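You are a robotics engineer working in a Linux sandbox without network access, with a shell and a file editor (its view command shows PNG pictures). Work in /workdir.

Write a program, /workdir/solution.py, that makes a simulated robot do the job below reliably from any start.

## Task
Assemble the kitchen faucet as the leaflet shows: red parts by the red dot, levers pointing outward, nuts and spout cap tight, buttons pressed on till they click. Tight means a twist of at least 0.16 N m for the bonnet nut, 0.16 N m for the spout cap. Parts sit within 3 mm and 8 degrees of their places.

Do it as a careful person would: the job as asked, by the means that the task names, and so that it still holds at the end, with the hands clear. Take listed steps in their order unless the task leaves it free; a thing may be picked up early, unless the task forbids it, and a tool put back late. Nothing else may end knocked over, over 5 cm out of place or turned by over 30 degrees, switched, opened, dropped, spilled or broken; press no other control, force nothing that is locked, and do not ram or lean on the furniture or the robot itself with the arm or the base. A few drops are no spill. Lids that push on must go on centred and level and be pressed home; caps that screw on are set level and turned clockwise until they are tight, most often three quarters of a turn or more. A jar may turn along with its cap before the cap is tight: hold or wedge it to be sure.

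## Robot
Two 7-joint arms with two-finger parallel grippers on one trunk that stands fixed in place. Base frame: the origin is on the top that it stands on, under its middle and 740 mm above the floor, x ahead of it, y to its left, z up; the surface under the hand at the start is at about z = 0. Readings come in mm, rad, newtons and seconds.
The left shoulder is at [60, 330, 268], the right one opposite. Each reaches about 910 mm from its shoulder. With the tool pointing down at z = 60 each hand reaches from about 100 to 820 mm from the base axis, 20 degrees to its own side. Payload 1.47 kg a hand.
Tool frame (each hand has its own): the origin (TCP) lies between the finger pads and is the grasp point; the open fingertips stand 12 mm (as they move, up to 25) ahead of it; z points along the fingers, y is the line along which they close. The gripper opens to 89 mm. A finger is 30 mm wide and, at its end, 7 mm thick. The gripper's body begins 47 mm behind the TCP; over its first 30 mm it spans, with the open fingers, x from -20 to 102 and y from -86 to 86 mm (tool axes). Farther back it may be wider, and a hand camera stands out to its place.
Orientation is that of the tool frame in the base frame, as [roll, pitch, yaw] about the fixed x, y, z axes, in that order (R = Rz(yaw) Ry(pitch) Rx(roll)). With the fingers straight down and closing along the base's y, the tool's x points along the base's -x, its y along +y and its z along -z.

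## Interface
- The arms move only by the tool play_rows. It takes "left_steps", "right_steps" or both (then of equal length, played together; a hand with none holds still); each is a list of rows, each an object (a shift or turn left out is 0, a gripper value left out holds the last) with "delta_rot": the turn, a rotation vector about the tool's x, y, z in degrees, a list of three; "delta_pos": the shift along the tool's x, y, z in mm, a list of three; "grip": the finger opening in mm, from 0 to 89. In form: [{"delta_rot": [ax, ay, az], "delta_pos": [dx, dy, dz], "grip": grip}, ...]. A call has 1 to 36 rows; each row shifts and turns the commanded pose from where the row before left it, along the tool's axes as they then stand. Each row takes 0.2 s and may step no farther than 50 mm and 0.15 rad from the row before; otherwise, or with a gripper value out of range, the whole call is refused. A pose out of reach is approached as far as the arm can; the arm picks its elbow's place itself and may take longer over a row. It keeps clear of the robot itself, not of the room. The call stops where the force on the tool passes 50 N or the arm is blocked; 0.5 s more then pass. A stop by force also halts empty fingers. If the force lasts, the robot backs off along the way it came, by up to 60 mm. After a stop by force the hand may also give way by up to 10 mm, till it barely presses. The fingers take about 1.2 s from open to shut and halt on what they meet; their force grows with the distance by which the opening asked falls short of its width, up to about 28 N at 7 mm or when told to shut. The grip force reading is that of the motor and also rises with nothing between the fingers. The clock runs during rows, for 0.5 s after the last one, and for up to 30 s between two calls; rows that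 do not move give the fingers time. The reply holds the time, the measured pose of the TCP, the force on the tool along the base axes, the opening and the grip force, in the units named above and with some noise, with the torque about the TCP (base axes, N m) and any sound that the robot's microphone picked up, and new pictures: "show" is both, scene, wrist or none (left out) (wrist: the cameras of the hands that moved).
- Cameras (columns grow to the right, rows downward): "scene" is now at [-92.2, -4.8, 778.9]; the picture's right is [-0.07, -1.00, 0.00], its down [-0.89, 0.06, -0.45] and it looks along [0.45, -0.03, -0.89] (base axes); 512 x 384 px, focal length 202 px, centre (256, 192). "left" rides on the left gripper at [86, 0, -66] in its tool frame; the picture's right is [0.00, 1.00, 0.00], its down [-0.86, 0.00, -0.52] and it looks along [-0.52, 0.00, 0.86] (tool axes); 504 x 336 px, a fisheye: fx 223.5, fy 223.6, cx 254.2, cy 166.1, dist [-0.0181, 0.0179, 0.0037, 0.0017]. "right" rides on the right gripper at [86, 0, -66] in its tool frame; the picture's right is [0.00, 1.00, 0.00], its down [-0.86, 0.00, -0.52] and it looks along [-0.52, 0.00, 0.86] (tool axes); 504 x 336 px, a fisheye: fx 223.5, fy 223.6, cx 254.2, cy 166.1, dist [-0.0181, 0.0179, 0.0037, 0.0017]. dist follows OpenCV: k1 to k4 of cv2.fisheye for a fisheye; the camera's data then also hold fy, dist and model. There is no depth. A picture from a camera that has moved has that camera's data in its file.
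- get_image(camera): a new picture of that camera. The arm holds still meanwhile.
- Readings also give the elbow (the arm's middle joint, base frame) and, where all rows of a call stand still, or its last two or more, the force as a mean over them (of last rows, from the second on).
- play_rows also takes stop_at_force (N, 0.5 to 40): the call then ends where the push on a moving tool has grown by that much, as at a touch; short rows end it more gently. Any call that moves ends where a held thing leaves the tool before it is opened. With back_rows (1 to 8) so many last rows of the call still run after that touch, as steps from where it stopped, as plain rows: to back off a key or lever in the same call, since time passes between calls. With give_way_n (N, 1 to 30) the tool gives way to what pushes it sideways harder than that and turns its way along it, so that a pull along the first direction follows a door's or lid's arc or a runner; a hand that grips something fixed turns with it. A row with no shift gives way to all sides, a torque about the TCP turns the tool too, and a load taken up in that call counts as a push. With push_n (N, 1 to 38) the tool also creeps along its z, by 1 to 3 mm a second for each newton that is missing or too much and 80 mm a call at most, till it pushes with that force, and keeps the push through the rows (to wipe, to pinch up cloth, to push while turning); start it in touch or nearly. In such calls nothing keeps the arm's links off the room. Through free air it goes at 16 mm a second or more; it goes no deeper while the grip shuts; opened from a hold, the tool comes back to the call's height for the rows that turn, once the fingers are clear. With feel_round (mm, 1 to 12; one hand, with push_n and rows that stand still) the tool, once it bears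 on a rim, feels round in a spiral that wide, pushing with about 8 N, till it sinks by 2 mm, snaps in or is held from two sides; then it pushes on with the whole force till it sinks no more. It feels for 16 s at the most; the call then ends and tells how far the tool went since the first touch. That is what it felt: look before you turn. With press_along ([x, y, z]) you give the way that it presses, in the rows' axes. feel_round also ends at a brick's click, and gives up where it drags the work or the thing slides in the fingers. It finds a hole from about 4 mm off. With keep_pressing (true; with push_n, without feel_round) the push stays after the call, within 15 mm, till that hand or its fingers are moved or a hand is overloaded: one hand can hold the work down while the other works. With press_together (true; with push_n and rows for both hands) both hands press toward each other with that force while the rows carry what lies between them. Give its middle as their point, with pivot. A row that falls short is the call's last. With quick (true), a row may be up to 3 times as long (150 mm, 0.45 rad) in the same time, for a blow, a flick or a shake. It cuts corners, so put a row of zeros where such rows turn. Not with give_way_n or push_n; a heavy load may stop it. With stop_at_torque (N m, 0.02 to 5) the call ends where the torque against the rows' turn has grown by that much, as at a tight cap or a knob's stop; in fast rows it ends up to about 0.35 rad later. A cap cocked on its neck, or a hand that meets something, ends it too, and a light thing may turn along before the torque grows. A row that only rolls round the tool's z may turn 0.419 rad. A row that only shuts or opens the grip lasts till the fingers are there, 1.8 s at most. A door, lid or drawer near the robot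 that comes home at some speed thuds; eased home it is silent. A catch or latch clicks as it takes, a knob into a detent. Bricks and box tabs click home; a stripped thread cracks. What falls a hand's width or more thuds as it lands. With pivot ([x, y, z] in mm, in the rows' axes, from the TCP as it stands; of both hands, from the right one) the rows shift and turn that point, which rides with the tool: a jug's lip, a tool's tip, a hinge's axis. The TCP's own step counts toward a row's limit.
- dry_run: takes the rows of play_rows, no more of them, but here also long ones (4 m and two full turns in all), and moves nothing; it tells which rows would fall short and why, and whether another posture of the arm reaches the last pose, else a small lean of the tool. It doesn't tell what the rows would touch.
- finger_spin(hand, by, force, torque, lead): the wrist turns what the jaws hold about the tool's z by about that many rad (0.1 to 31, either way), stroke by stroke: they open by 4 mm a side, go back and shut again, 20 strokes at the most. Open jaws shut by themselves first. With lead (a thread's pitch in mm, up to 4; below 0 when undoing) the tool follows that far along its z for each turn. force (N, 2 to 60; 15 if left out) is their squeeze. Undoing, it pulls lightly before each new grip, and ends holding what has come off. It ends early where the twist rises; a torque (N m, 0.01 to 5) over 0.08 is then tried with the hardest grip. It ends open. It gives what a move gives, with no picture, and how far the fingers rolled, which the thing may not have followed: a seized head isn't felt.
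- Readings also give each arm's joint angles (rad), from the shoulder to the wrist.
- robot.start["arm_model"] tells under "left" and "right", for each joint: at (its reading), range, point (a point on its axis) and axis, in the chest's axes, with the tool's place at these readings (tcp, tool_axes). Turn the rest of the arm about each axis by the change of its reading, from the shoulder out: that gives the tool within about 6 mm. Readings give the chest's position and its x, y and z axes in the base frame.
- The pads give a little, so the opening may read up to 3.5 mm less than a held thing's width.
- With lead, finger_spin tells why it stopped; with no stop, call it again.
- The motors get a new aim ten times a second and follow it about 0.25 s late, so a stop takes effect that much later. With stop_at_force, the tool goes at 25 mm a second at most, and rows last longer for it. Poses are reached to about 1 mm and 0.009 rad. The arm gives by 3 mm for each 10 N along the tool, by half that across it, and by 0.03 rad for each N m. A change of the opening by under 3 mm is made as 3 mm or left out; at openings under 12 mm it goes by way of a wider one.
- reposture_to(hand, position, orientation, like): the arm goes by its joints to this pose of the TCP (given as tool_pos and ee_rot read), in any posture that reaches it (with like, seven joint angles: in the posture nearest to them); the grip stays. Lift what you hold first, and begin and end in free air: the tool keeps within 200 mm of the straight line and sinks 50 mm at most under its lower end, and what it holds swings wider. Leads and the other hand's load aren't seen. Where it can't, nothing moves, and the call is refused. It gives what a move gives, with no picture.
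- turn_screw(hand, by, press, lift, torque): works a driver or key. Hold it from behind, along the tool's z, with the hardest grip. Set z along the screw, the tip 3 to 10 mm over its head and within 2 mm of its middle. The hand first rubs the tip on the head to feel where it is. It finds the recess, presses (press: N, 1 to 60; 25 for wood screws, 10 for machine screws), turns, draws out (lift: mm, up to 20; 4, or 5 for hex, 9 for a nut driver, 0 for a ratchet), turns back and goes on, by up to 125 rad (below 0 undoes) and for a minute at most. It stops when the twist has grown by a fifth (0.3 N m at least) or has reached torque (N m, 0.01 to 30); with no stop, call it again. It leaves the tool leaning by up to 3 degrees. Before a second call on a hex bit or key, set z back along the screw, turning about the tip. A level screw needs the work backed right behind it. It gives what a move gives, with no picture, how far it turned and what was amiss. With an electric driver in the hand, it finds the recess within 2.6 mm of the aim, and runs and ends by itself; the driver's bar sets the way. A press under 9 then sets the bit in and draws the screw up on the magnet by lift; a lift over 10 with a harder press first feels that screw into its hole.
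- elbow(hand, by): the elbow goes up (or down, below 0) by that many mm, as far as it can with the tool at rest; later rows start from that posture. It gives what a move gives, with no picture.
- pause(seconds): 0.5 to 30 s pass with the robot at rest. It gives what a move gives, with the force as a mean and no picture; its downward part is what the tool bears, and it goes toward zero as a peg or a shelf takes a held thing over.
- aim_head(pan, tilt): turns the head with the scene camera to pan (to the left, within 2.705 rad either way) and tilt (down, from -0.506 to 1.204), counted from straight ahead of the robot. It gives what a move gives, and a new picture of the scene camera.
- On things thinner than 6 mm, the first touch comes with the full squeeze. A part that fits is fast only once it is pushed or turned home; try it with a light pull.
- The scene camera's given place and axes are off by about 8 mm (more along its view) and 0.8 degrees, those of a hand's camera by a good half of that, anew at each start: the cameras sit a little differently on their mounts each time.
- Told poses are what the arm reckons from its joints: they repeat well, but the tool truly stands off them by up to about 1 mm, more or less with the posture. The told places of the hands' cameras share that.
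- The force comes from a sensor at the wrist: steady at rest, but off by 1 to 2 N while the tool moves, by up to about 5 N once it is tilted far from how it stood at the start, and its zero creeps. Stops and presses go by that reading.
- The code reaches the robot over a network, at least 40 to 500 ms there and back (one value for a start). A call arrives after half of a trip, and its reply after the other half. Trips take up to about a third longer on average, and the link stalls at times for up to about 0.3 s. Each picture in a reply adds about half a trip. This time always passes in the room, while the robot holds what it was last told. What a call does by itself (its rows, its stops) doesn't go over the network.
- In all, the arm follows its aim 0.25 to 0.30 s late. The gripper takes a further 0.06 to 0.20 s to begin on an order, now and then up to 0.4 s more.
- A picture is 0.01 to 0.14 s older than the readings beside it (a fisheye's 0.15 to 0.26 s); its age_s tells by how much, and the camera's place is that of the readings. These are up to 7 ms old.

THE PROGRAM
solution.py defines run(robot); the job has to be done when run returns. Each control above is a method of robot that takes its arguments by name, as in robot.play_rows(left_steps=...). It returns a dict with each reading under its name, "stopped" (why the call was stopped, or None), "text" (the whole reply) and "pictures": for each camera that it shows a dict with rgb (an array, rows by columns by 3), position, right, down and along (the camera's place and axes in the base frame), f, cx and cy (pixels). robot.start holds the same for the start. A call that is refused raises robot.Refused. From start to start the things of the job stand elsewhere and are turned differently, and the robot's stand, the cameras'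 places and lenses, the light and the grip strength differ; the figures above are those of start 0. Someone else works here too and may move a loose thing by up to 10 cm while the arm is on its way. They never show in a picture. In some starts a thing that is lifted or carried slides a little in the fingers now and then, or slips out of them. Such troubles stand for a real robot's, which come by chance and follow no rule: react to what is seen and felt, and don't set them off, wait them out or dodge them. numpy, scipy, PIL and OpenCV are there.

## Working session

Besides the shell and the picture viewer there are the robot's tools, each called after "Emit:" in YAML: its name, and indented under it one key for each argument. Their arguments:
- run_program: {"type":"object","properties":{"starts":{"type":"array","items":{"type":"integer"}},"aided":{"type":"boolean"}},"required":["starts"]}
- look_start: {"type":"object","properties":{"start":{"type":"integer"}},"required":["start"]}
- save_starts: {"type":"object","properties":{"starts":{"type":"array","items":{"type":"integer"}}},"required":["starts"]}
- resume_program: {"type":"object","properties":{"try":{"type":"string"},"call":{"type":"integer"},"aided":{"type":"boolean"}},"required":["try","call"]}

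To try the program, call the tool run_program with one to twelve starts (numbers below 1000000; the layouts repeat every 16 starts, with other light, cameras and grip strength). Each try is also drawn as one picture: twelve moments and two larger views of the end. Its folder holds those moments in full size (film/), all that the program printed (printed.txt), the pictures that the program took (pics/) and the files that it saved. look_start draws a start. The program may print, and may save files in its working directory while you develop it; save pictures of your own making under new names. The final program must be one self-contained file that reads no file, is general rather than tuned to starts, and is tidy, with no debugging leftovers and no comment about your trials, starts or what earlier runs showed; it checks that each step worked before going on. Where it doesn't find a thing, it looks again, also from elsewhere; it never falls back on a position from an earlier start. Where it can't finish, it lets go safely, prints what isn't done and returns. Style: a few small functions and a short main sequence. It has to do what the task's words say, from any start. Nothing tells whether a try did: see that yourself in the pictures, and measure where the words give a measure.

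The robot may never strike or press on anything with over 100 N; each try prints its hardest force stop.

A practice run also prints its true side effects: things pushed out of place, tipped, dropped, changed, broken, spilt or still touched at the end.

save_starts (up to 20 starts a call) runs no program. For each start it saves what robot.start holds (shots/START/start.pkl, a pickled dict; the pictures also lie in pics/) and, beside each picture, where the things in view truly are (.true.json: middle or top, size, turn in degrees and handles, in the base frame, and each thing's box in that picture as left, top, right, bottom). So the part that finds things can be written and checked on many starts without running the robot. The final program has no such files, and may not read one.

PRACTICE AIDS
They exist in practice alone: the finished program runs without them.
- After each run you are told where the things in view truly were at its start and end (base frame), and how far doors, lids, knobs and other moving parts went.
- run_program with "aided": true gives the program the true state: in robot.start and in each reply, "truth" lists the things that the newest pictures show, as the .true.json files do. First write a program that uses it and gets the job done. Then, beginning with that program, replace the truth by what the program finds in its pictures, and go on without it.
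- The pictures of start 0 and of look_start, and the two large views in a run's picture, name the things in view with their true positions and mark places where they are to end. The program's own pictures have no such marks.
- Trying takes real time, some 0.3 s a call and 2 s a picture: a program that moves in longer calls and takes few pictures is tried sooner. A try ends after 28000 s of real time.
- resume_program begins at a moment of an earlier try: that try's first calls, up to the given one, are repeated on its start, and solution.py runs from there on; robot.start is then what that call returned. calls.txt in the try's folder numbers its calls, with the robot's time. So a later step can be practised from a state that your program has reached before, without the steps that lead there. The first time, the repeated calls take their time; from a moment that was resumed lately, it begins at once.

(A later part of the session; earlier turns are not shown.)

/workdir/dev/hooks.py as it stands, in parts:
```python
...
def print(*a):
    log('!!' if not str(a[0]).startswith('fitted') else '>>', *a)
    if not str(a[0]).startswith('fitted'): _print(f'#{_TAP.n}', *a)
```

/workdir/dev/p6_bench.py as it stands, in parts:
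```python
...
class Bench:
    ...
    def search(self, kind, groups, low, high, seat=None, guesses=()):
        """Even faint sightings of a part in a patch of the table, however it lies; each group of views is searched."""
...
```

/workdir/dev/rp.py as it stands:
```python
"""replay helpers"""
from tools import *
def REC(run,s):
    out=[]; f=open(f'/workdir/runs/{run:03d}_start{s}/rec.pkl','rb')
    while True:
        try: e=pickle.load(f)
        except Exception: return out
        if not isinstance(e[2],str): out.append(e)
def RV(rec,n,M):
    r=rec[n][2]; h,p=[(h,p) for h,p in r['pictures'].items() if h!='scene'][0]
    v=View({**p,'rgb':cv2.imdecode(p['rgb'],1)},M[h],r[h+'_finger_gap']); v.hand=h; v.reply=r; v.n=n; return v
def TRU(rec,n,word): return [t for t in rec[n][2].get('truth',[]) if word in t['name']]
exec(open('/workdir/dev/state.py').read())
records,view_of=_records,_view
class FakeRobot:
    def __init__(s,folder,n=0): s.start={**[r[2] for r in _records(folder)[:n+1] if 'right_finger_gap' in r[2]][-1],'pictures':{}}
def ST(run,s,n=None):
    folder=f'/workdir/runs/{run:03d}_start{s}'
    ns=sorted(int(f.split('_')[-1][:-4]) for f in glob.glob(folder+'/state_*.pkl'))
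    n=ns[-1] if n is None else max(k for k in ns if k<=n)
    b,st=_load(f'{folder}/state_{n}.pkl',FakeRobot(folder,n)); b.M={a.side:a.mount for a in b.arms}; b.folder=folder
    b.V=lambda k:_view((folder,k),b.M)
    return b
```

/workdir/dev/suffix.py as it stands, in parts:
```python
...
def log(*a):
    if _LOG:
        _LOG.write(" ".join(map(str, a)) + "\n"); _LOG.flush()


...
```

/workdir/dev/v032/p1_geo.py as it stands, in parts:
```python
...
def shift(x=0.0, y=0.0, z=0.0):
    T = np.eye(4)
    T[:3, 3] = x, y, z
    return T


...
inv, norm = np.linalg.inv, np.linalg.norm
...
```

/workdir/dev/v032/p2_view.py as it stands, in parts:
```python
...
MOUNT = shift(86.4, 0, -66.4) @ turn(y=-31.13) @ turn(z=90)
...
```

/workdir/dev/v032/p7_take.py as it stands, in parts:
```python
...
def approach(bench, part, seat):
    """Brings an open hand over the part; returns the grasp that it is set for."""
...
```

```bash
cd /workdir/dev; cat > t66.py <<'E'
from rp import *
import sys,os
for d in sorted(glob.glob('/workdir/runs/03[23]_start*')+glob.glob('/workdir/runs/028_start*')):
    run,s=int(d.split('/')[-1][:3]),int(d.split('start')[-1])
    rec=REC(run,s); out=''
    for h in ('left','right'):
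        A,B=[],[]
        for n,(name,kw,r) in enumerate(rec):
            p=r.get('pictures',{}).get(h)
            if p is None: continue
            told=np.eye(4); told[:3]=np.transpose([p[k] for k in ('right','down','along','position')])
            tool=told@inv(MOUNT)
            T=shift(*r[h+'_tool_pos']); T[:3,:3]=Rotation.from_euler('xyz',r[h+'_ee_rot']).as_matrix()
            A.append(np.c_[T[:3,:3],np.eye(3)]); B.append(tool[:3,3]-T[:3,3])
        A,B=np.concatenate(A),np.concatenate(B)
        x=np.linalg.lstsq(A,B,rcond=None)[0]
        out+=f' {h[0]} tool {x[:3]} base {x[3:]} rms {(A@x-B).std():.2f}'
    print(run,s,out)
E
python3 t66.py
```

```text
28 2000  l tool [0.04 0.09 0.19] base [-0.46  0.22  0.13] rms 0.15 r tool [0.06 0.08 0.2 ] base [-0.58 -0.17  0.23] rms 0.16
28 2002  l tool [ 0.01 -0.09  0.2 ] base [-0.34  0.24  0.1 ] rms 0.15 r tool [ 0.02 -0.15  0.04] base [-0.59 -0.07  0.11] rms 0.16
28 2003  l tool [-0.1  -0.02  0.4 ] base [-0.45 -0.2   0.33] rms 0.16 r tool [0.03 0.01 0.05] base [-0.39 -0.52  0.12] rms 0.16
28 2006  l tool [-0.    0.08  0.13] base [ 0.36 -0.49  0.1 ] rms 0.14 r tool [0.01 0.04 0.25] base [ 0.68 -0.19  0.28] rms 0.15
28 2011  l tool [0.02 0.02 0.29] base [ 0.52 -0.24  0.25] rms 0.16 r tool [0.03 0.02 0.  ] base [0.68 0.22 0.04] rms 0.15
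28 2012  l tool [-0.15 -0.04  0.5 ] base [0.6  0.15 0.14] rms 0.16 r tool [-0.03 -0.01  0.22] base [0.46 0.56 0.13] rms 0.16
28 2013  l tool [0.03 0.04 0.09] base [0.01 0.57 0.02] rms 0.16 r tool [0.02 0.04 0.1 ] base [-0.3   0.49  0.04] rms 0.15
28 2015  l tool [-0.02 -0.06  0.42] base [0.36 0.34 0.33] rms 0.15 r tool [ 0.04 -0.07  0.18] base [0.03 0.53 0.12] rms 0.15
32 4000  l tool [0.02 0.13 0.31] base [-0.35  0.11  0.22] rms 0.14 r tool [0.02 0.14 0.2 ] base [-0.32 -0.19  0.09] rms 0.16
32 4001  l tool [ 0.07 -0.06  0.08] base [ 0.28 -0.12  0.08] rms 0.16 r tool [ 0.01 -0.02  0.16] base [0.38 0.24 0.12] rms 0.15
32 4002  l tool [0.01 0.01 0.1 ] base [ 0.43 -0.14  0.03] rms 0.16 r tool [0.02 0.06 0.16] base [0.44 0.26 0.14] rms 0.15
32 4003  l tool [ 0.03 -0.03  0.03] base [ 0.03  0.38 -0.06] rms 0.16 r tool [ 0.   -0.02  0.13] base [-0.27  0.33  0.19] rms 0.14
32 4004  l tool [ 0.05  0.07 -0.03] base [-0.19  0.67 -0.01] rms 0.17 r tool [0.06 0.09 0.12] base [-0.57  0.43  0.05] rms 0.16
32 4005  l tool [0.02 0.06 0.14] base [ 0.49 -0.44  0.08] rms 0.15 r tool [ 0.02 -0.   -0.1 ] base [ 0.77 -0.09 -0.1 ] rms 0.15
32 4006  l tool [0.01 0.12 0.12] base [0.08 0.43 0.06] rms 0.14 r tool [0.05 0.09 0.17] base [-0.29  0.4   0.18] rms 0.15
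32 4007  l tool [ 0.05 -0.15  0.07] base [-0.65 -0.12  0.  ] rms 0.17 r tool [ 0.01 -0.08  0.27] base [-0.53 -0.52  0.32] rms 0.15
33 4008  l tool [0.08 0.01 0.29] base [-0.   -0.45  0.14] rms 0.15 r tool [0.03 0.05 0.17] base [ 0.31 -0.49  0.13] rms 0.15
33 4009  l tool [0.04 0.05 0.21] base [-0.5  -0.09  0.14] rms 0.14 r tool [-0.    0.07 -0.09] base [-0.33 -0.41 -0.12] rms 0.15
33 4010  l tool [ 0.05 -0.06  0.18] base [0.32 0.23 0.12] rms 0.16 r tool [ 0.03 -0.05  0.11] base [0.03 0.47 0.17] rms 0.16
33 4011  l tool [0.06 0.08 0.2 ] base [ 0.38 -0.37  0.09] rms 0.16 r tool [0.03 0.05 0.03] base [ 0.57 -0.03  0.08] rms 0.15
33 4012  l tool [0.02 0.04 0.16] base [-0.    0.43  0.1 ] rms 0.16 r tool [0.02 0.   0.23] base [-0.4   0.39  0.23] rms 0.15
33 4013  l tool [0.03 0.05 0.5 ] base [-0.21  0.35  0.36] rms 0.15 r tool [0.03 0.06 0.35] base [-0.36  0.07  0.29] rms 0.16
33 4014  l tool [-1.51 -0.03  2.81] base [ 0.5  -0.08  0.14] rms 0.16 r tool [0.   0.01 0.13] base [0.52 0.28 0.09] rms 0.17
33 4015  l tool [-0.   -0.06  0.34] base [0.03 0.25 0.33] rms 0.16 r tool [0.04 0.01 0.12] base [-0.27  0.41  0.18] rms 0.16
```

```bash
cd /workdir/dev; grep "study_faucet \[" ../runs/033_start4014/log.txt; cat > t67.py <<'E'
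from rp import *
import sys
rec=REC(int(sys.argv[1]),int(sys.argv[2])); h=sys.argv[3]
for n in range(int(sys.argv[4]),int(sys.argv[5])):
    name,kw,r=rec[n]
    if h+'_tool_pos' in r: print(n,name,len(kw.get(h+'_steps',[])),r[h+'_tool_pos'],np.degrees(r[h+'_ee_rot']).round(1),np.degrees(r[h+'_joint angles']).round(0),r[h+'_elbow'],r['stopped'], np.sum([x['delta_pos'] for x in kw.get(h+'_steps',[])],0))
E
python3 t67.py 33 4014 left 292 305; awk '/======== FIT bell/{f=1} /======== FIT diverter/{exit} f' ../runs/033_start4014/log.txt | grep -v -E "survey>|>park|study_faucet>|unwind|obstacle|look_around" | cut -c1-220 | sed -n 28,175p
```

```text
  = study_faucet [2.7s] [400.1  -0.4   0.    0.    0.   -0.1] red 1 mounts [array([-1.8,  2.1,  7.9,  0.1,  0. ,  0.6]), array([  0.1,   2.1, -13.7,   0.5,  -0. ,  -0.1])]
292 play_rows 1 [399.9, -101.8, 165.4] [-179.9    0.1   29.8] [ 33.  20.  21. 103.  -8.  58.  87.] [171.0, 235.0, 526.8] None [-0.  0.  0.]
293 play_rows 9 [399.5, -101.8, 121.3] [179.8   0.4  29.8] [ 34.  23.  20. 107.  -9.  52.  88.] [183.1, 226.9, 519.0] None [ 0.42  0.37 44.38]
294 play_rows 7 [400.0, -101.9, 112.7] [179.8   0.4  29.8] [ 34.  24.  20. 107. -10.  51.  88.] [186.1, 225.2, 515.9] stopped in row 7 (left hand): the force on the tool changed by as much as was asked; the commanded pose now lies on the row's line, as far along as the tool got [ 0.7   0.5  15.28]
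295 play_rows 3 [400.2, -102.3, 107.0] [-179.6   -0.1   30. ] [ 35.  25.  19. 107. -10.  51.  89.] [186.9, 220.8, 513.8] None [-0. -0.  0.]
296 play_rows 10 [397.2, -102.7, 106.5] [-179.9    0.1  172.9] [   4.   37.   56.  106.  -37.   57. -111.] [256.0, 273.1, 485.0] None [-0.    0.    0.96]
297 play_rows 1 [397.1, -102.7, 106.4] [-179.9    0.2  172.9] [   4.   37.   56.  106.  -37.   57. -111.] [256.0, 273.1, 485.0] None [-0.  0.  0.]
298 play_rows 11 [398.0, -97.4, 99.8] [-179.3   -0.6   53.2] [ 41.  24.  12. 108.  -7.  50. 110.] [178.0, 213.0, 515.0] None [ 0. -0.  0.]
299 play_rows 1 [399.3, -103.6, 100.2] [-179.7   -0.1   53. ] [ 41.  24.  12. 107.  -7.  49. 109.] [179.1, 212.0, 514.0] None [-2.85  4.67 -0.09]
300 play_rows 1 [398.6, -103.0, 99.9] [-179.7    0.    52.9] [ 41.  24.  12. 107.  -6.  49. 109.] [179.1, 212.0, 514.0] None [0. 0. 0.]
301 play_rows 11 [398.6, -103.3, 99.1] [-180.     0.   173.1] [   5.   38.   56.  106.  -37.   57. -111.] [258.0, 271.0, 481.9] None [ 0.   -0.    1.07]
302 play_rows 1 [399.5, -103.1, 99.2] [-180.    -0.1  173.1] [   5.   38.   56.  106.  -37.   57. -111.] [259.0, 271.2, 480.9] None [0. 0. 0.]
303 play_rows 11 [399.5, -102.8, 98.8] [-179.7    0.1   53. ] [ 40.  25.  13. 107.  -7.  49. 109.] [180.9, 213.2, 513.0] None [-0. -0.  0.]
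304 play_rows 1 [399.7, -102.8, 98.7] [179.9  -0.2  52.9] [ 40.  24.  13. 108.  -7.  49. 110.] [179.9, 213.0, 513.9] None [ 0.58  0.23 -0.  ]
  = lower [0.0s] True above goal [ 0.3 -0.5 -0.5]
#389 t=898 L inspect>release>grip 1  p=[401.5 100.  101.9] yaw=-30 F=[-0.5  0.6 -0.4] Tz=-0.02 g=63.6 
#390 t=900 L fit>inspect>move 5  p=[401.5 100.5 169.4] yaw=-30 F=[-0.7  0.5 -0.3] Tz=-0.02 g=63.6 
#391 t=900 L fit>inspect>grip 1  p=[401.6 100.4 169.2] yaw=-30 F=[-0.9  0.8 -0.5] Tz=-0.02 g=69.6 
#392 t=901 L fit>inspect>look 1 {'show': 'wrist'} p=[401.6 100.5 169.2] yaw=-30 F=[-1.   0.7 -0.4] Tz=-0.01 g=69.6 
  = inspect [0.2s] off seat [ 0.4  0.  -0.7  0.   0.   0. ] merit 0.63 bell at [400.7 101.6  81.6] yaw -0 lean 0 truth [401.0, 102.0, 82.0] yaw -32.0 tilt 0 err [-0.3 -0.4 -0.4]
  = fit [2.3s] 
>> fitted: bell
======== FIT bell after call 392
#395 t=905 L take>approach>travel 11  p=[324.4 293.8  95.5] yaw=-0 F=[-0.9  0.1 -0.5] Tz=-0.02 g=66.8 
  = approach [0.4s] left square True handle 0 open 67.4 polar [ -7.8 265.3  38.   -0.    0.  187.7] part in tool [ 0. -0. 38.] lean 0
#396 t=906 L take>sight>look 1 {'show': 'wrist'} p=[324.5 293.7  95.5] yaw=-0 F=[-0.9  0.  -0.6] Tz=-0.02 g=66.8 
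  = sight [0.1s] bell at [322.5 293.8  20. ] yaw -0 lean 0 truth [322.0, 295.0, 20.0] yaw 63.0 tilt 0 err [ 0.5 -1.2 -0. ] merit 0.59
#397 t=907 L fit>take>move 1  p=[323.  293.6  83.9] yaw=-0 F=[-0.7  0.5 -0.5] Tz=-0.02 g=66.8 
#398 t=910 L fit>take>move 9 {'stop_at_force': 8} p=[323.4 294.   40.7] yaw=-0 F=[-1.1  0.5 -0.6] Tz=-0.02 g=66.8 
#399 t=911 L close_on>squeeze>grip 1  p=[323.3 293.9  40.7] yaw=-0 F=[-1.1  0.2 -0.3] Tz=-0.02 g=49.6 
#401 t=913 L persist>fit>lift 4  p=[323.2 294.1  85.3] yaw=-0 F=[-0.8  0.4 -0.8] Tz=-0.03 g=49.6 
#402 t=913 L fit>lift>look 1 {'show': 'wrist'} p=[323.2 294.   85. ] yaw=-0 F=[-0.7  0.5 -1. ] Tz=-0.03 g=49.6 
  = check_hold [0.1s] held [-0.3  0.1 38.1] lean 0.0 moved [-0.3 -0.1  0.   0.  -0.  -0. ] merit 0.62 bell at [321.9 293.9  64. ] yaw -0 lean 0 truth [322.0, 294.0, 64.0] yaw 63.0 tilt 0 err [-0.1 -0.1  0. ]
#404 t=916 L insert>bring>travel 20  p=[382.6 214.  119. ] yaw=-12 F=[-0.8  0.5 -0.5] Tz=-0.02 g=35.6 stopped in row 7 (left hand): the held thing left the tool; the commanded pose is now the measured one
!! the bell has slipped out
#405 t=917 L let_go>release>grip 1  p=[382.8 214.1 119.1] yaw=-12 F=[-0.8  0.2 -0.5] Tz=-0.02 g=49.6 
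#406 t=918 L persist>let_go>move 4  p=[382.2 214.5 164.4] yaw=-12 F=[-0.5  0.5 -0.8] Tz=-0.03 g=49.6 
======== FIT bell after call 406
  = search [46.8s] bell [221.2  53.9] [541.2 373.9] views 4
      79 [0.7, 1.0] bell at [369.5 191.7  20.9] yaw -3 lean 177 truth [369.0, 192.0, 20.0] yaw -27.0 tilt 180 err [ 0.5 -0.3  0.9]
      77 [0.7, 0.99] bell at [369.2 191.3  20.2] yaw 2 lean 179 truth [369.0, 192.0, 20.0] yaw -27.0 tilt 180 err [ 0.2 -0.7  0.2]
      50 [0.58, 1.0] bell at [369.  191.5  31.7] yaw 4 lean 4 truth [369.0, 192.0, 20.0] yaw -27.0 tilt 180 err [-0.  -0.5 11.7]
      48 [0.57, 0.99] bell at [369.3 191.2  31.5] yaw 2 lean 5 truth [369.0, 192.0, 20.0] yaw -27.0 tilt 180 err [ 0.3 -0.8 11.5]
#426 t=990 R take>approach>travel 23  p=[367.1 186.7  94.8] yaw=92 F=[-0.2  0.4  0.2] Tz=0.0 g=67.6 
  = approach [0.6s] right square True handle 0 open 67.4 polar [ 59.2 604.8  49.5   2.6  -4.1 212.5] part in tool [ 0.  0. 38.] lean 0
#427 t=990 R take>sight>look 1 {'show': 'wrist'} p=[367.2 186.5  94.7] yaw=92 F=[-0.3  0.9  0.3] Tz=0.01 g=67.6 
  = sight [0.1s] bell at [369.1 193.4  31.5] yaw 2 lean 5 truth [369.0, 192.0, 20.0] yaw -27.0 tilt 180 err [ 0.1  1.4 11.5] merit 0.44
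#428 t=992 R fit>take>move 1  p=[368.8 189.   82.7] yaw=92 F=[-0.2  0.5  0.5] Tz=0.01 g=67.6 
#429 t=994 R fit>take>move 7 {'stop_at_force': 8} p=[369.3 190.3  48.8] yaw=91 F=[-0.3  0.4  0.4] Tz=0.01 g=67.6 
#430 t=995 R close_on>squeeze>grip 1  p=[369.3 190.3  48.9] yaw=91 F=[0.  0.6 0.8] Tz=0.02 g=50.8 
#432 t=996 R persist>fit>lift 4  p=[369.6 186.7  93.7] yaw=91 F=[-0.2  0.8 -0.6] Tz=0.02 g=50.8 
#433 t=997 R fit>lift>look 1 {'show': 'wrist'} p=[369.3 187.2  94.1] yaw=91 F=[-0.2  0.7 -0.2] Tz=0.01 g=50.8 
  = check_hold [0.1s] held [ 1.1 -0.  37.5] lean 0.0 moved [-0.  -0.1 -0.  -0.   0.   0. ] merit 0.21 bell at [369.9 190.   76.6] yaw 1 lean 4 truth [369.0, 189.0, 65.0] yaw -27.0 tilt 180 err [ 0.9  1.  11.6]
#435 t=1001 R insert>bring>travel 15  p=[ 399.5 -104.   172.8] yaw=30 F=[-0.2  0.3 -0.1] Tz=0.02 g=50.4 
#436 t=1002 R insert>aim>look 1 {'show': 'wrist'} p=[ 399.5 -103.7  172.8] yaw=30 F=[0.  0.4 0.1] Tz=0.02 g=50.4 
  = check_hold [0.1s] held [ 0.8 -0.  37.5] lean 0.1 moved [ 0.  -0.3  0.  -0.   0.   0. ] merit 0.15 bell at [ 400.8 -103.1  155.4] yaw -60 lean 0 truth [399.0, -104.0, 144.0] yaw -83.0 tilt 176 err [ 1.8  0.9 11.4]
#437 t=1003 R insert>aim>move 1  p=[ 398.2 -102.4  172.5] yaw=30 F=[-0.1  0.4 -0.1] Tz=0.02 g=50.4 
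#438 t=1004 R insert>aim>look 1 {'show': 'wrist'} p=[ 398.3 -102.6  172.5] yaw=30 F=[-0.2  0.5 -0.1] Tz=0.02 g=50.4 
  = check_hold [0.1s] held [ 0.5  0.  37.5] lean 0.1 moved [ 0.  -0.2 -0.  -0.  -0.  -0. ] merit 0.15 bell at [ 399.6 -102.   155. ] yaw -60 lean 1 truth [398.0, -103.0, 144.0] yaw -83.0 tilt 176 err [ 1.6  1.  11. ]
  = aim [0.4s] goal [ 399.4 -102.2   99.5] part [ 399.9 -101.9   62. ]
#439 t=1006 R insert>lower>move 9 {'stop_at_force': 6} p=[ 398.8 -102.2  148.1] yaw=30 F=[1.2 0.8 0.5] Tz=0.01 g=50.4 stopped in row 7 (right hand): the force on the tool changed by as much as was asked; the commanded po
#440 t=1012 R fit>insert>lower 3 {'push_n': 8, 'feel_round': 4} p=[ 400.2 -103.3  138.6] yaw=30 F=[-0.3  0.6  0.9] Tz=0.03 g=50.0 the right tool went since the first touch: [1.3, -1.1, -9.7] | stopped in row 3 (right han
#441 t=1029 R fit>insert>lower 3 {'push_n': 8, 'feel_round': 4} p=[ 398.3 -102.1  137. ] yaw=28 F=[ 1.  -2.4  7.8] Tz=0.0 g=48.8 the right tool went since the first touch: [-2.1, 0.9, -1.6]
  = lower [0.0s] False above goal [-0.5  0.4 37.5]
#442 t=1030 R fit>insert>move 4  p=[ 396.6 -101.4  168.8] yaw=28 F=[-0.2  0.6 -0.2] Tz=0.01 g=48.8 
#444 t=1032 R insert>bring>travel 5  p=[ 399.  -103.5  173.6] yaw=30 F=[-0.3  0.5 -0.2] Tz=0.02 g=48.8 
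#445 t=1033 R insert>aim>look 1 {'show': 'wrist'} p=[ 399.  -103.5  173.7] yaw=30 F=[-0.2  0.4 -0.4] Tz=0.01 g=48.8 
  = check_hold [0.1s] held [-0.2  0.  37.5] lean 0.1 moved [ 0.  -0.7  0.  -0.  -0.  -0. ] merit 0.29 bell at [ 399.2 -103.1  155.9] yaw -60 lean 1 truth [400.0, -103.0, 147.0] yaw -76.0 tilt 178 err [-0.8 -0.1  8.9]
#446 t=1034 R insert>aim>move 1  p=[ 399.3 -102.   173.2] yaw=30 F=[-0.2  0.3 -0.2] Tz=0.02 g=48.8 
#447 t=1035 R insert>aim>look 1 {'show': 'wrist'} p=[ 399.2 -102.5  173.1] yaw=30 F=[-0.1  0.6 -0.3] Tz=0.02 g=48.8 
  = check_hold [0.1s] held [-0.5  0.  37.5] lean 0.2 moved [ 0.  -0.3  0.  -0.   0.  -0. ] merit 0.31 bell at [ 399.6 -102.3  155.6] yaw -60 lean 0 truth [400.0, -102.0, 146.0] yaw -76.0 tilt 179 err [-0.4 -0.3  9.6]
  = aim [0.4s] goal [ 400.3 -101.7   99.5] part [ 400.  -101.9   62. ]
#448 t=1037 R insert>lower>move 9 {'stop_at_force': 6} p=[ 400.  -101.8  137.3] yaw=30 F=[-0.6  0.4  1. ] Tz=0.02 g=48.8 stopped in row 9 (right hand): the force on the tool changed by as much as was asked; the commanded
#449 t=1055 R fit>insert>lower 3 {'push_n': 8, 'feel_round': 4} p=[ 399.7 -105.   136.7] yaw=31 F=[-6.5 13.8  7.6] Tz=0.01 g=48.8 the right tool went since the first touch: [-0.3, -3.1, -0.2]
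#450 t=1071 R fit>insert>lower 3 {'push_n': 8, 'feel_round': 4} p=[ 399.4 -103.4  136. ] yaw=29 F=[-4.9 12.   4.5] Tz=0.03 g=48.8 the right tool went since the first touch: [-0.4, 1.5, -0.8]
  = lower [0.0s] False above goal [-0.2 -1.3 36.5]
#451 t=1073 R fit>insert>move 4  p=[ 401.  -110.1  169.8] yaw=28 F=[-0.4  0.6  0. ] Tz=0.02 g=48.8 
#453 t=1075 R insert>bring>travel 5  p=[ 399.2 -101.9  174.1] yaw=30 F=[-0.1  0.5 -0.2] Tz=0.02 g=48.8 
#454 t=1076 R insert>aim>look 1 {'show': 'wrist'} p=[ 399.2 -101.9  174.1] yaw=30 F=[ 0.   0.3 -0.4] Tz=0.02 g=48.8 
  = check_hold [0.1s] held [-0.6  0.  37.5] lean 0.2 moved [ 0.  -0.2 -0.  -0.  -0.   0. ] merit 0.30 bell at [ 399.4 -101.9  156.3] yaw -60 lean 0 truth [400.0, -101.0, 148.0] yaw -75.0 tilt 179 err [-0.6 -0.9  8.3]
#455 t=1077 R insert>aim>move 1  p=[ 400.2 -101.5  173. ] yaw=30 F=[0.  0.8 0.1] Tz=0.02 g=48.8 
#456 t=1078 R insert>aim>look 1 {'show': 'wrist'} p=[ 400.  -101.7  172.9] yaw=30 F=[-0.4  0.8  0. ] Tz=0.02 g=48.8 
  = check_hold [0.1s] held [-5.6  0.  44.4] lean 7.4 moved [ 0.  -4.9 -7.  -7.2  0.   0. ] merit 0.47 bell at [ 398.1 -103.   148.1] yaw -60 lean 7 truth [401.0, -101.0, 147.0] yaw -75.0 tilt 179 err [-2.9 -2.   1.1]
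#457 t=1078 R insert>aim>move 1  p=[ 399.9 -102.5  180. ] yaw=30 F=[-0.4  0.5 -0.4] Tz=0.01 g=48.8 
#458 t=1079 R insert>aim>look 1 {'show': 'wrist'} p=[ 400.  -102.3  180.1] yaw=30 F=[-0.2  0.3 -0.1] Tz=0.01 g=48.8 
  = check_hold [0.1s] held [-5.6  0.  44.5] lean 7.4 moved [-0. -0. -0.  0. -0. -0.] merit 0.54 bell at [ 400.6 -102.1  155.1] yaw -60 lean 0 truth [403.0, -100.0, 154.0] yaw -75.0 tilt 174 err [-2.4 -2.1  1.1]
  = aim [0.6s] goal [ 400.1 -102.3  106.7] part [ 400.3 -102.2   61.9]
#459 t=1081 R insert>lower>move 9 {'stop_at_force': 6} p=[ 398.9 -102.3  168. ] yaw=30 F=[-0.2  0.4 -0.1] Tz=0.01 g=48.8 stopped in row 5 (right hand): the force on the tool changed by as much as was asked; the commanded
#460 t=1086 R fit>insert>lower 3 {'push_n': 8, 'feel_round': 4} p=[ 399.5 -101.2  144.5] yaw=30 F=[-0.4  0.2  0.9] Tz=0.01 g=48.8 the right tool went since the first touch: [-0.4, 0.6, -16.8] | stopped in row 3 (right ha
#461 t=1091 R fit>insert>lower 3 {'push_n': 8, 'feel_round': 4} p=[ 398.7 -103.   135.4] yaw=30 F=[-0.8  0.2  2.1] Tz=0.02 g=48.8 the right tool went since the first touch: [-1.1, -1.8, -9.1] | stopped in row 3 (right ha
  = lower [0.0s] False above goal [-0.9 -0.6 28.6]
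#462 t=1093 R fit>insert>move 5  p=[ 398.4 -102.8  180.3] yaw=30 F=[ 0.   0.6 -0.2] Tz=0.01 g=48.8 
!! the bell does not go in
#464 t=1100 R let_go>put_down>travel 29  p=[ 302.3 -469.6   84.3] yaw=-90 F=[-0.2  0.5 -0.1] Tz=0.03 g=48.8 
#465 t=1103 R let_go>put_down>move 14 {'stop_at_force': 5} p=[ 303.2 -469.5   45.7] yaw=-90 F=[-0.4  0.3  1. ] Tz=0.01 g=48.8 stopped in row 14 (right hand): the force on the tool changed by as much as was asked; the com
  = put_down [0.4s] bell at [ 303.6 -469.6   20.7] yaw 180 lean 0 truth [303.0, -472.0, 20.0] yaw 165.0 tilt 179 err [0.6 2.4 0.7] foot 0.8 polar [-29.8 280.7  45.6  -6.4  -3.7 119.6]
#466 t=1105 R let_go>release>grip 1  p=[ 303.1 -469.5   45.7] yaw=-90 F=[-0.2  0.4  0.6] Tz=0.02 g=62.8 
#467 t=1106 R persist>let_go>move 4  p=[ 302.3 -463.1   90. ] yaw=-90 F=[-0.1  0.4  0.3] Tz=0.02 g=62.8 
======== FIT bell after call 467
  = search [47.4s] bell [ 143.6 -629.6] [ 463.6 -309.6] views 4
      71 [0.63, 1.0] bell at [ 304.1 -471.9   20.5] yaw 7 lean 178 truth [303.0, -471.0, 20.0] yaw 165.0 tilt 180 err [ 1.1 -0.9  0.5]
      69 [0.62, 0.99] bell at [ 304.4 -471.9   20.5] yaw 0 lean 178 truth [303.0, -471.0, 20.0] yaw 165.0 tilt 180 err [ 1.4 -0.9  0.5]
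      30 [0.48, 1.0] bell at [ 302.7 -473.3   32. ] yaw -58 lean 43 truth [303.0, -471.0, 20.0] yaw 165.0 tilt 180 err [-0.3 -2.3 12. ]
      29 [0.48, 1.0] bell at [ 304.7 -477.    32.4] yaw -14 lean 53 truth [303.0, -471.0, 20.0] yaw 165.0 tilt 180 err [ 1.7 -6.  12.4]
#482 t=1162 R take>approach>travel 16  p=[ 251.3 -510.7   55.5] yaw=39 F=[0.  0.2 0.4] Tz=-0.01 g=66.8 
  = approach [3.3s] right square False handle 0 open 67.4 polar [-33.9 275.3  28.   55.6 -19.9 251.8] part in tool [20.8 -0.  10.5] lean 120
#483 t=1163 R take>sight>look 1 {'show': 'wrist'} p=[ 251.3 -510.5   55.6] yaw=39 F=[-0.1  0.3  0.4] Tz=-0.03 g=66.8 
  = sight [0.9s] bell at [ 299.7 -471.1   21.3] yaw 7 lean 174 truth [303.0, -471.0, 20.0] yaw 165.0 tilt 180 err [-3.3 -0.1  1.3] merit 0.52
#484 t=1165 R fit>take>move 1  p=[ 257.3 -507.8   50.9] yaw=28 F=[0.1 0.3 0.5] Tz=-0.02 g=66.8 
#485 t=1167 R fit>take>move 9 {'stop_at_force': 8} p=[ 284.6 -482.7   28.9] yaw=28 F=[-0.1  0.4  0.7] Tz=-0.05 g=66.8 
#486 t=1169 R close_on>squeeze>grip 1  p=[ 284.6 -482.7   28.7] yaw=28 F=[0.1 0.2 0.6] Tz=-0.03 g=50.0 
#488 t=1170 R persist>fit>lift 4  p=[ 258.3 -504.9   54.9] yaw=28 F=[ 0.   0.5 -0.1] Tz=-0.04 g=50.0 
#489 t=1171 R fit>lift>look 1 {'show': 'wrist'} p=[ 258.5 -504.9   54.8] yaw=28 F=[ 0.1  0.6 -0.2] Tz=-0.04 g=50.0 
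  = check_hold [0.2s] held [22.4  0.  10.9] lean 121.9 moved [ 1.9 -1.1 -1.2  0.9  1.6 -0. ] merit 0.68 bell at [ 275.5 -491.4   48.2] yaw 7 lean 174 truth [276.0, -492.0, 46.0] yaw 167.0 tilt 179 err [-0.5  0.6  2.2]
  = fit [55.3s] 
#491 t=1175 R let_go>put_down>travel 22  p=[ 292.8 -486.4  106.6] yaw=-24 F=[0.2 0.7 0.4] Tz=0.03 g=34.8 stopped in row 15 (right hand): the held thing left the tool; the commanded pose is now the measured one
!! the bell has slipped out
#492 t=1177 R let_go>release>grip 1  p=[ 293.1 -486.4  106.7] yaw=-24 F=[-0.1  0.3  0.3] Tz=0.0 g=48.8 
#493 t=1178 R persist>let_go>move 4  p=[ 296.3 -517.2  138.9] yaw=-24 F=[-0.3  0.5  0.5] Tz=-0.01 g=48.8 
======== FIT bell after call 493
  = search [46.5s] bell [ 135.9 -633.3] [ 455.9 -313.3] views 4
      59 [0.67, 1.0] bell at [ 270.1 -373.7   20.7] yaw -6 lean 177 
      58 [0.64, 1.0] bell at [ 271.3 -375.8   20.8] yaw -1 lean 177 
      25 [0.46, 1.0] bell at [ 270.8 -372.4   31.4] yaw 10 lean 37 
      25 [0.5, 1.0] bell at [ 268.7 -368.    32.4] yaw -121 lean 55 
#511 t=1243 R take>approach>travel 25  p=[ 252.1 -438.1   59.9] yaw=73 F=[0.2 0.7 0.3] Tz=0.0 g=66.8 
  = approach [2.8s] right square False handle 0 open 67.4 polar [-17.3 215.7  29.2  56.6   1.1 270.6] part in tool [20.8 -0.  10.5] lean 120
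#512 t=1244 R take>sight>look 1 {'show': 'wrist'} p=[ 252.1 -438.2   59.9] yaw=73 F=[0.2 0.6 0.3] Tz=0.01 g=66.8 
  = sight [0.7s] bell at [ 270.6 -372.    20.9] yaw 2 lean 176  merit 0.65
#513 t=1246 R fit>take>move 1  p=[ 258.  -428.2   45.5] yaw=71 F=[0.  0.5 0.3] Tz=-0.01 g=66.8 
#514 t=1248 R fit>take>move 9 {'stop_at_force': 8} p=[ 265.6 -392.1   26.8] yaw=72 F=[0.  0.9 0.5] Tz=-0.01 g=66.8 
#515 t=1249 R close_on>squeeze>grip 1  p=[ 265.8 -392.2   26.8] yaw=72 F=[0.3 0.3 0.5] Tz=0.0 g=48.8 
#517 t=1251 R persist>fit>lift 4  p=[ 257.6 -427.    50.2] yaw=72 F=[-0.4  0.8  0. ] Tz=-0.06 g=48.8 
#518 t=1252 R fit>lift>look 1 {'show': 'wrist'} p=[ 258.  -427.1   50.2] yaw=72 F=[ 0.3  0.7 -0.3] Tz=0.02 g=48.8 
  = check_hold [0.2s] held [22.2  0.  10.8] lean 119.8 moved [ 0.2 -0.6 -0.9 -0.1 -0.  -0. ] merit 0.80 bell at [ 263.2 -406.3   45. ] yaw 2 lean 176 truth [263.0, -406.0, 44.0] yaw -148.0 tilt 179 err [ 0.2 -0.3  1. ]
  = fit [53.8s] 
#520 t=1256 R let_go>put_down>travel 23  p=[ 284.5 -448.8  100.3] yaw=29 F=[0.1 0.8 0.2] Tz=0.06 g=34.8 stopped in row 12 (right hand): the held thing left the tool; the commanded pose is now the measured one
!! the bell has slipped out
#521 t=1257 R let_go>release>grip 1  p=[ 284.8 -448.7  100.3] yaw=29 F=[-0.2  0.8  0.4] Tz=0.04 g=48.8 
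#522 t=1258 R persist>let_go>move 4  p=[ 294.6 -475.8  134.9] yaw=29 F=[-0.2  0.7  0. ] Tz=0.01 g=48.8 
======== FIT bell after call 522
  = search [46.6s] bell [ 124.5 -593.6] [ 444.5 -273.6] views 4
      60 [0.65, 0.99] bell at [ 132. -420.   20.] yaw 0 lean 0 truth [131.0, -421.0, 20.0] yaw -3.0 tilt 0 err [ 1.  1. -0.]
      21 [0.37, 0.98] bell at [ 137.2 -421.1   20.5] yaw 1 lean 179 truth [131.0, -421.0, 20.0] yaw -3.0 tilt 0 err [ 6.2 -0.1  0.5]
      19 [0.36, 0.98] bell at [ 136.7 -422.2   21. ] yaw 5 lean 176 truth [131.0, -421.0, 20.0] yaw -3.0 tilt 0 err [ 5.7 -1.2  1. ]
      16 [0.36, 1.0] bell at [ 142.2 -420.4   28. ] yaw -96 lean 82 truth [131.0, -421.0, 20.0] yaw -3.0 tilt 0 err [11.2  0.6  8. ]
#537 t=1319 R take>approach>travel 24  p=[ 162.2 -451.3   77.2] yaw=-45 F=[-0.3  0.9  0. ] Tz=0.05 g=66.8 
  = approach [0.3s] right square False handle 0 open 67.4 polar [-50.6 129.4  40.9  -4.1  39.8 185.8] part in tool [15.4  0.  40.5] lean 40
#538 t=1320 R take>sight>look 1 {'show': 'wrist'} p=[ 162.3 -451.2   77.3] yaw=-45 F=[0.1 0.8 0.2] Tz=0.07 g=66.8 
  = sight [0.1s] bell at [ 131.2 -420.3   20. ] yaw 0 lean 0 truth [131.0, -421.0, 20.0] yaw -3.0 tilt 0 err [ 0.2  0.7 -0. ] merit 0.54
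#539 t=1321 R fit>take>move 1  p=[ 156.9 -445.3   67.4] yaw=-45 F=[-0.2  1.  -0.1] Tz=0.07 g=66.8 
#540 t=1323 R fit>take>move 7 {'stop_at_force': 8} p=[ 141.  -430.3   41.3] yaw=-45 F=[-0.1  0.6  0.2] Tz=0.06 g=66.8 
#541 t=1324 R close_on>squeeze>grip 1  p=[ 141.  -430.2   41.5] yaw=-45 F=[-0.2  0.6  0.8] Tz=0.03 g=48.0 
#543 t=1326 R persist>fit>lift 4  p=[ 159.5 -448.6   77.4] yaw=-45 F=[-0.4  0.6 -0.1] Tz=0.02 g=48.0 
#544 t=1326 R fit>lift>look 1 {'show': 'wrist'} p=[ 159.2 -448.6   77.3] yaw=-45 F=[-0.4  0.7 -0.3] Tz=0.04 g=48.0 
  = check_hold [0.1s] held [15.5  0.  40.6] lean 40.0 moved [ 0.1 -0.1 -0.1  0.   0.   0. ] merit 0.35 bell at [ 149.7 -438.2   56.1] yaw 0 lean 0 truth [150.0, -439.0, 56.0] yaw -3.0 tilt 0 err [-0.3  0.8  0.1]
  = fit [47.9s] 
#546 t=1330 R let_go>put_down>travel 9  p=[ 311.8 -481.2   79.7] yaw=-45 F=[ 0.   0.6 -0.4] Tz=0.06 g=48.0 
#547 t=1333 R let_go>put_down>move 14 {'stop_at_force': 5} p=[ 311.7 -481.8   41.6] yaw=-45 F=[0.2 0.8 0.7] Tz=0.06 g=48.0 stopped in row 14 (right hand): the force on the tool changed by as much as was asked; the comman
  = put_down [0.4s] bell at [ 302.2 -471.2   20.5] yaw -0 lean 0 truth [302.0, -472.0, 20.0] yaw -3.0 tilt 0 err [0.2 0.8 0.5] foot 0.5 polar [-31.  294.2  41.6  10.   38.7 165.8]
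#548 t=1334 R let_go>release>grip 1  p=[ 312.5 -481.9   41.4] yaw=-45 F=[-0.2  0.5  0.3] Tz=0.04 g=62.4 
#549 t=1336 R persist>let_go>move 3  p=[ 332.9 -502.2   75.9] yaw=-45 F=[-0.4  0.7  0.4] Tz=0.04 g=62.4 
```

```bash
cd /workdir/dev; cat > t68.py <<'E'
import glob,re,collections
rows=[]
for f in sorted(glob.glob('/workdir/runs/0[23]*_start*/log.txt')):
    if int(f.split('/')[-2][:3])<26: continue
    cur=None
    for l in open(f):
        if l.startswith('======== FIT'):
            if cur: rows.append(cur)
            cur=None
        m=re.search(r'= approach.*square (\w+) handle (\d+).*part in tool \[(.*)\] lean (\d+)',l)
        if m: cur=dict(f=f.split('/')[-2],sq=m[1]=='True',h=int(m[2]),at=m[3],lean=int(m[4]),kind=None,res='ok',shut=False)
        m=re.search(r'= sight \S+ (.*?) at ',l)
        if m and cur: cur['kind']=m[1].split()[-1]
        if cur and 'squeeze' in l: cur['shut']=True
        if cur and l.startswith('!!') and cur['res']=='ok': cur['res']=l[3:].strip(); cur['n']=last
        if l.startswith('#'): last=' '.join(l.split()[0:4])
    if cur: rows.append(cur)
C=collections.defaultdict(collections.Counter)
for r in rows:
    if r['shut'] and 'FAKE' not in r['res']:
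        C[r['kind'],r['sq']][re.sub(r'(red |blue )?(cartridge|button|bell|nut|cap|lever|spout|ring|diverter)','X',r['res'])]+=1
for k in sorted(C,key=str): print(k,dict(C[k]))
for r in rows:
    if r['shut'] and not r['sq'] and r['kind'] in('bell','cap') : print(r['f'],r['kind'],r['h'],r['lean'],r['at'],r['res'],r.get('n',''))
E
python3 t68.py; cat episodes.py t58.py t61.py
```

```text
('bell', False) {'ok': 19, 'the X has slipped out': 10, 'the fingers have no proper hold on the X': 1}
('bell', True) {'ok': 80, 'the X has slipped out': 4, 'the X does not go in': 1}
('button', False) {'ok': 69, 'not done: X, X': 1}
('button', True) {'ok': 41, 'cpu 158 mem 358 calls 599': 1, 'cpu 181 mem 363 calls 637': 1, 'cpu 557 mem 374 calls 763': 1, 'cpu 547 mem 354 calls 739': 1, 'cpu 298 mem 346 calls 854': 1, 'cpu 739 mem 350 calls 840': 1, 'cpu 296 mem 367 calls 681': 1, 'cpu 228 mem 347 calls 640': 1, 'cpu 353 mem 348 calls 681': 1, 'cpu 529 mem 380 calls 741': 1, 'cpu 747 mem 369 calls 1150': 1, 'cpu 389 mem 347 calls 777': 1, 'cpu 264 mem 355 calls 626': 1, 'cpu 280 mem 352 calls 659': 1, 'cpu 123 mem 350 calls 553': 1, 'cpu 288 mem 350 calls 683': 1, 'cpu 390 mem 349 calls 741': 1, 'cpu 264 mem 354 calls 696': 1, 'cpu 318 mem 348 calls 727': 1, 'cpu 791 mem 352 calls 1023': 1, 'cpu 911 mem 354 calls 949': 1, 'cpu 301 mem 356 calls 677': 1, 'cpu 146 mem 354 calls 557': 1, 'cpu 233 mem 358 calls 626': 1, 'cpu 206 mem 350 calls 627': 1, 'cpu 282 mem 349 calls 626': 1, 'cpu 418 mem 347 calls 800': 1, 'the X does not go in': 3, 'cpu 272 mem 349 calls 636': 1, 'cpu 231 mem 352 calls 640': 1, 'cpu 194 mem 351 calls 569': 1, 'cpu 216 mem 373 calls 680': 1, 'the X has slipped out': 1, 'cpu 533 mem 382 calls 803': 1, 'cpu 246 mem 361 calls 661': 1, 'cpu 274 mem 357 calls 678': 1, 'cpu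 634 mem 354 calls 943': 1, 'cpu 253 mem 361 calls 649': 1}
('cap', False) {'ok': 6}
('cap', True) {'ok': 44, 'the fingers have no proper hold on the X': 1}
('cartridge', False) {'ok': 14}
('cartridge', True) {'ok': 84, 'no way to bX the X to its seat': 4, 'the X does not go in': 1}
('diverter', False) {'ok': 7}
('diverter', True) {'ok': 39, 'the fingers have no proper hold on the X': 1, 'the X has slipped out': 1}
('lever', False) {'ok': 40, 'the X has slipped out': 2, 'the fingers have no proper hold on the X': 4}
('lever', True) {'ok': 86, 'the fingers have no proper hold on the X': 2, 'the X has slipped out': 8}
('nut', False) {'ok': 26, 'the fingers have no proper hold on the X': 2, 'the X has slipped out': 2}
('nut', True) {'ok': 83, 'the fingers have no proper hold on the X': 1, 'the X has slipped out': 2, 'result True': 1, 'the X has not come down its thread': 2}
('ring', False) {'ok': 9}
('ring', True) {'ok': 39}
('spout', False) {'the X has slipped out': 1, 'ok': 5, 'the fingers have no proper hold on the X': 1}
('spout', True) {'ok': 39}
026_start1 bell 0 20  8.2 -0.  43.1 ok 
026_start11 bell 0 30 12.  0. 42. the bell has slipped out #277 t=609 L let_go>put_down>travel
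026_start7 cap 0 20  6.3  0.  37.7 ok 
028_start2000 bell 0 10  4.2 -0.  43.8 the bell has slipped out #270 t=531 L let_go>put_down>travel
028_start2000 bell 1 70  8.5 -0.  24.8 the fingers have no proper hold on the bell #409 t=1025 L close_on>squeeze>grip
028_start2006 bell 0 10  4.2 -0.  43.8 ok 
028_start2011 bell 0 30 12.  0. 42. ok 
028_start2012 bell 0 10  4.2 -0.  43.8 the bell has slipped out #687 t=1320 R persist>fit>lift
028_start2012 bell 0 10  4.2 -0.  43.8 ok 
028_start2013 cap 0 20  6.3 -0.  37.7 ok 
029_start2000 bell 0 10  4.2 -0.  43.8 the bell has slipped out #266 t=531 L persist>fit>lift
029_start2001 bell 0 20  8.2 -0.  43.1 ok 
029_start2007 cap 0 20  6.3  0.  37.7 ok 
029_start2010 bell 1 170 -1.6 -0.  11.1 ok 
029_start2010 bell 1 60 -4.2 -0.  20.8 ok 
029_start2012 bell 0 10  4.2 -0.  43.8 ok 
029_start2013 cap 0 20  6.3  0.  37.7 ok 
030_start3008 bell 0 10  4.2 -0.  43.8 the bell has slipped out #311 t=631 L fit>lift>dropping
030_start3008 bell 0 10  4.2 -0.  43.8 ok 
030_start3012 bell 0 120 20.8 -0.  10.5 ok 
030_start3012 bell 0 120 20.8  0.  10.5 the bell has slipped out #567 t=1469 L put_down>travel>dropping
030_start3017 bell 1 120  7.8  0.  17.8 ok 
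030_start3017 bell 0 30 12.  0. 42. ok 
030_start3017 bell 0 120 20.8 -0.  10.5 the bell has slipped out #430 t=1032 L fit>lift>dropping
030_start3017 bell 0 120 20.8 -0.  10.5 ok 
030_start3017 bell 0 60 -20.8  -0.   34.5 ok 
032_start4000 bell 0 10  4.2 -0.  43.8 ok 
032_start4001 bell 0 20  8.2 -0.  43.1 ok 
032_start4007 cap 0 20  6.3  0.  37.7 ok 
033_start4011 bell 0 30 12.  0. 42. the bell has slipped out #283 t=633 L persist>fit>lift
033_start4011 bell 0 30 12. -0. 42. ok 
033_start4012 bell 0 10  4.2 -0.  43.8 ok 
033_start4013 cap 0 20  6.3 -0.  37.7 ok 
033_start4014 bell 0 120 20.8 -0.  10.5 the bell has slipped out #491 t=1175 R let_go>put_down>travel
033_start4014 bell 0 120 20.8 -0.  10.5 the bell has slipped out #520 t=1256 R let_go>put_down>travel
033_start4014 bell 0 40 15.4  0.  40.5 ok 
"""collects the close searches of aided runs, with the truth"""
from rp import *
import re,os
KINDS={k.name:k for k,_ in STEPS}
def tname(name): return ({'red':'hot','blue':'cold'}.get(name.split()[0],'')+' '+name.split()[-1]).split()
def collect():
    out=[]
    for folder in sorted(glob.glob('/workdir/runs/0[2-9][0-9]_start*')):
        if not os.path.exists(folder+'/log.txt') or not glob.glob(folder+'/state_*'): continue
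        state,ks=None,[]
        for x in open(folder+'/log.txt'):
            m=re.match(r'=+ FIT .* after call (\d+)',x)
            if m: state=int(m[1])
            if x.startswith('#') and "'show'" in x and 'look_around' in x:
                if 'overlook' in x: ks=[]
                ks.append(int(x[1:].split()[0]))
            m=re.match(r'  = search \[.*?\] (.*?) \[(.*?)\] \[(.*?)\] views (\d+)',x)
            if m and state is not None and int(m[4])<=4 and ks:
                lo,hi=(np.array(m[i].split(),float) for i in (2,3)); c=(lo+hi)/2; ks=ks[-int(m[4]):]
                rec=records(folder); T=[t for k in ks for t in rec[k][2].get('truth',[]) if all(w in t['name'] for w in tname(m[1]))]
                T=[t for t in T if max(abs(np.array(t['centre'][:2])-c))<160]
                T=list({tuple(np.round(np.array(t['centre'])/8)):t for t in T}.values())
                if 'truth' in rec[ks[0]][2]: out.append(dict(folder=folder,state=state,ks=list(ks),kind=m[1],c=c,truth=T))
                ks=[]
        records.__defaults__[0].clear()
    return out
if __name__=='__main__':
    E=collect(); pickle.dump(E,open('episodes.pkl','wb')); print(len(E))
    from collections import Counter
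    print(Counter((e['kind'],tuple(sorted(int(round(t['tilt']/45)*45) for t in e['truth']))) for e in E).most_common())
"""features of the cached candidates"""
import sys; args=sys.argv[1:]; sys.argv=['',args[0],'0','1']
from t57 import *
C={}
for f in glob.glob(f'cand_{args[0]}_*.pkl'): C.update(pickle.load(open(f,'rb')))
F={}
for i in sorted(C):
    e=E[i]
    if not C[i] or not e['truth']: continue
    b,kind,guess,seat=setup(e); rows=[]
    for T in C[i][:14]:
        t=Thing(kind.shape,T,kind); t.views=nearest_views(b.views,t.middle,5); others=b.faces(t.middle)
        if any(norm(T[:3,3]-r['T'][:3,3])<0.7 and norm(T[:3,2]-r['T'][:3,2])<0.03 and (kind.period==0 or norm(T[:3,0]-r['T'][:3,0])<0.03) for r in rows): continue
        V=[]
        for v in t.views:
            ed=v.outline(kind.shape,T,others); a=agreement(v,T,ed)
            T2=refine(kind.shape,T,[v],[1.5,1.5,0,0,0,1],others=others,reaches=(4,2.5,1.5)); e2=v.outline(kind.shape,T2,others)
            uv,_,w=nearest_edges(v,T2,e2,2); d=norm(uv-v.project(T2,e2[:,0]),axis=1)
            uv,n=v.trace(T2,e2); steps=np.arange(-4,4.1,0.5); sl=sample(v.slope,uv[:,None]+steps[:,None]*n[:,None])
            ac=sl[...,:3]*n[:,None,:1]+sl[...,3:]*n[:,None,1:]; al=-sl[...,:3]*n[:,None,1:]+sl[...,3:]*n[:,None,:1]
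            V.append(dict(a=np.ravel(a),a2=np.ravel(agreement(v,T2,e2)),w=w,d=d,ac=np.float32(norm(ac,axis=-1)),al=np.float32(norm(al,axis=-1))))
        rows.append(dict(T=T,ok=right(kind,T,e['truth']),V=V,rate=b.rate(t),lean=lean_of(T[:3,2]),mid=t.middle))
    F[i]=dict(kind=kind.name,rows=rows,truth=e['truth'],name=os.path.basename(e['folder'])+f' {e["ks"][0]}',guess=[g.pose for g in guess])
pickle.dump(F,open(f'feat_{args[0]}.pkl','wb'))
import pickle,sys,numpy as np
from itertools import product
from collections import defaultdict
F=pickle.load(open(f'feat_{sys.argv[1]}.pkl','rb'))
def differs(a,b): return abs(a['lean']-b['lean'])>30 or np.linalg.norm(a['mid']-b['mid'])>10
def weights(v,s0,power,k):
    ac,al=v['ac'],v['al']; steps=np.arange(-4,4.1,0.5)
    b,h,a=ac[:,:-2],ac[:,1:-1],ac[:,2:]
    pur=(h/(np.hypot(h,al[:,1:-1])+1e-9))**4
    d=steps[1:-1]+np.clip((a-b)/(4*abs(2*h-b-a)+1e-9),-.25,.25)
    return ((h>=b)*(h>a)*pur*h**power/(h**power+s0**power)*np.exp(-k*d**2)).max(1,initial=0)
def evaluate(s0,power,k,c,show=False):
    sc=lambda r: sum(weights(v,s0,power,k).sum()/(len(v['w'])+10)**c for v in r['V'])
    G=defaultdict(list)
    for i,f in F.items():
        if f['kind']=='ring': continue
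        good=[r for r in f['rows'] if r['ok']]; bad=[r for r in f['rows'] if not r['ok'] and all(differs(r,g) for g in good)]
        if not good or not bad: continue
        m=max(map(sc,bad))/max(max(map(sc,good)),1e-3)
        G[f['kind'].split()[-1]+str(int(round(good[0]['lean']/90)*90))].append(m)
        if show and m>show: print(i,f['name'],f['kind'],round(good[0]['lean']),round(max(bad,key=sc)['lean']),round(m,2),round(max(map(sc,good)),1))
    return G
if __name__=='__main__':
  for n,(s0,power,k,c) in enumerate([(.06,1,2,1)]+list(product((.06,.1),(1,2),(1,2),(.5,.7,1)))):
    G=evaluate(s0,power,k,c); ks=[x for x in sorted(G) if max(G[x])>0.6 or n] if n==0 else ks
    if n==0: print(' '*20,*[f'{x[:9]:>9}' for x in ks])
    print(f'{s0:5} {power} {k:4} {c:5}  ',*[f'{max(G[x]):9.2f}' for x in ks])
```

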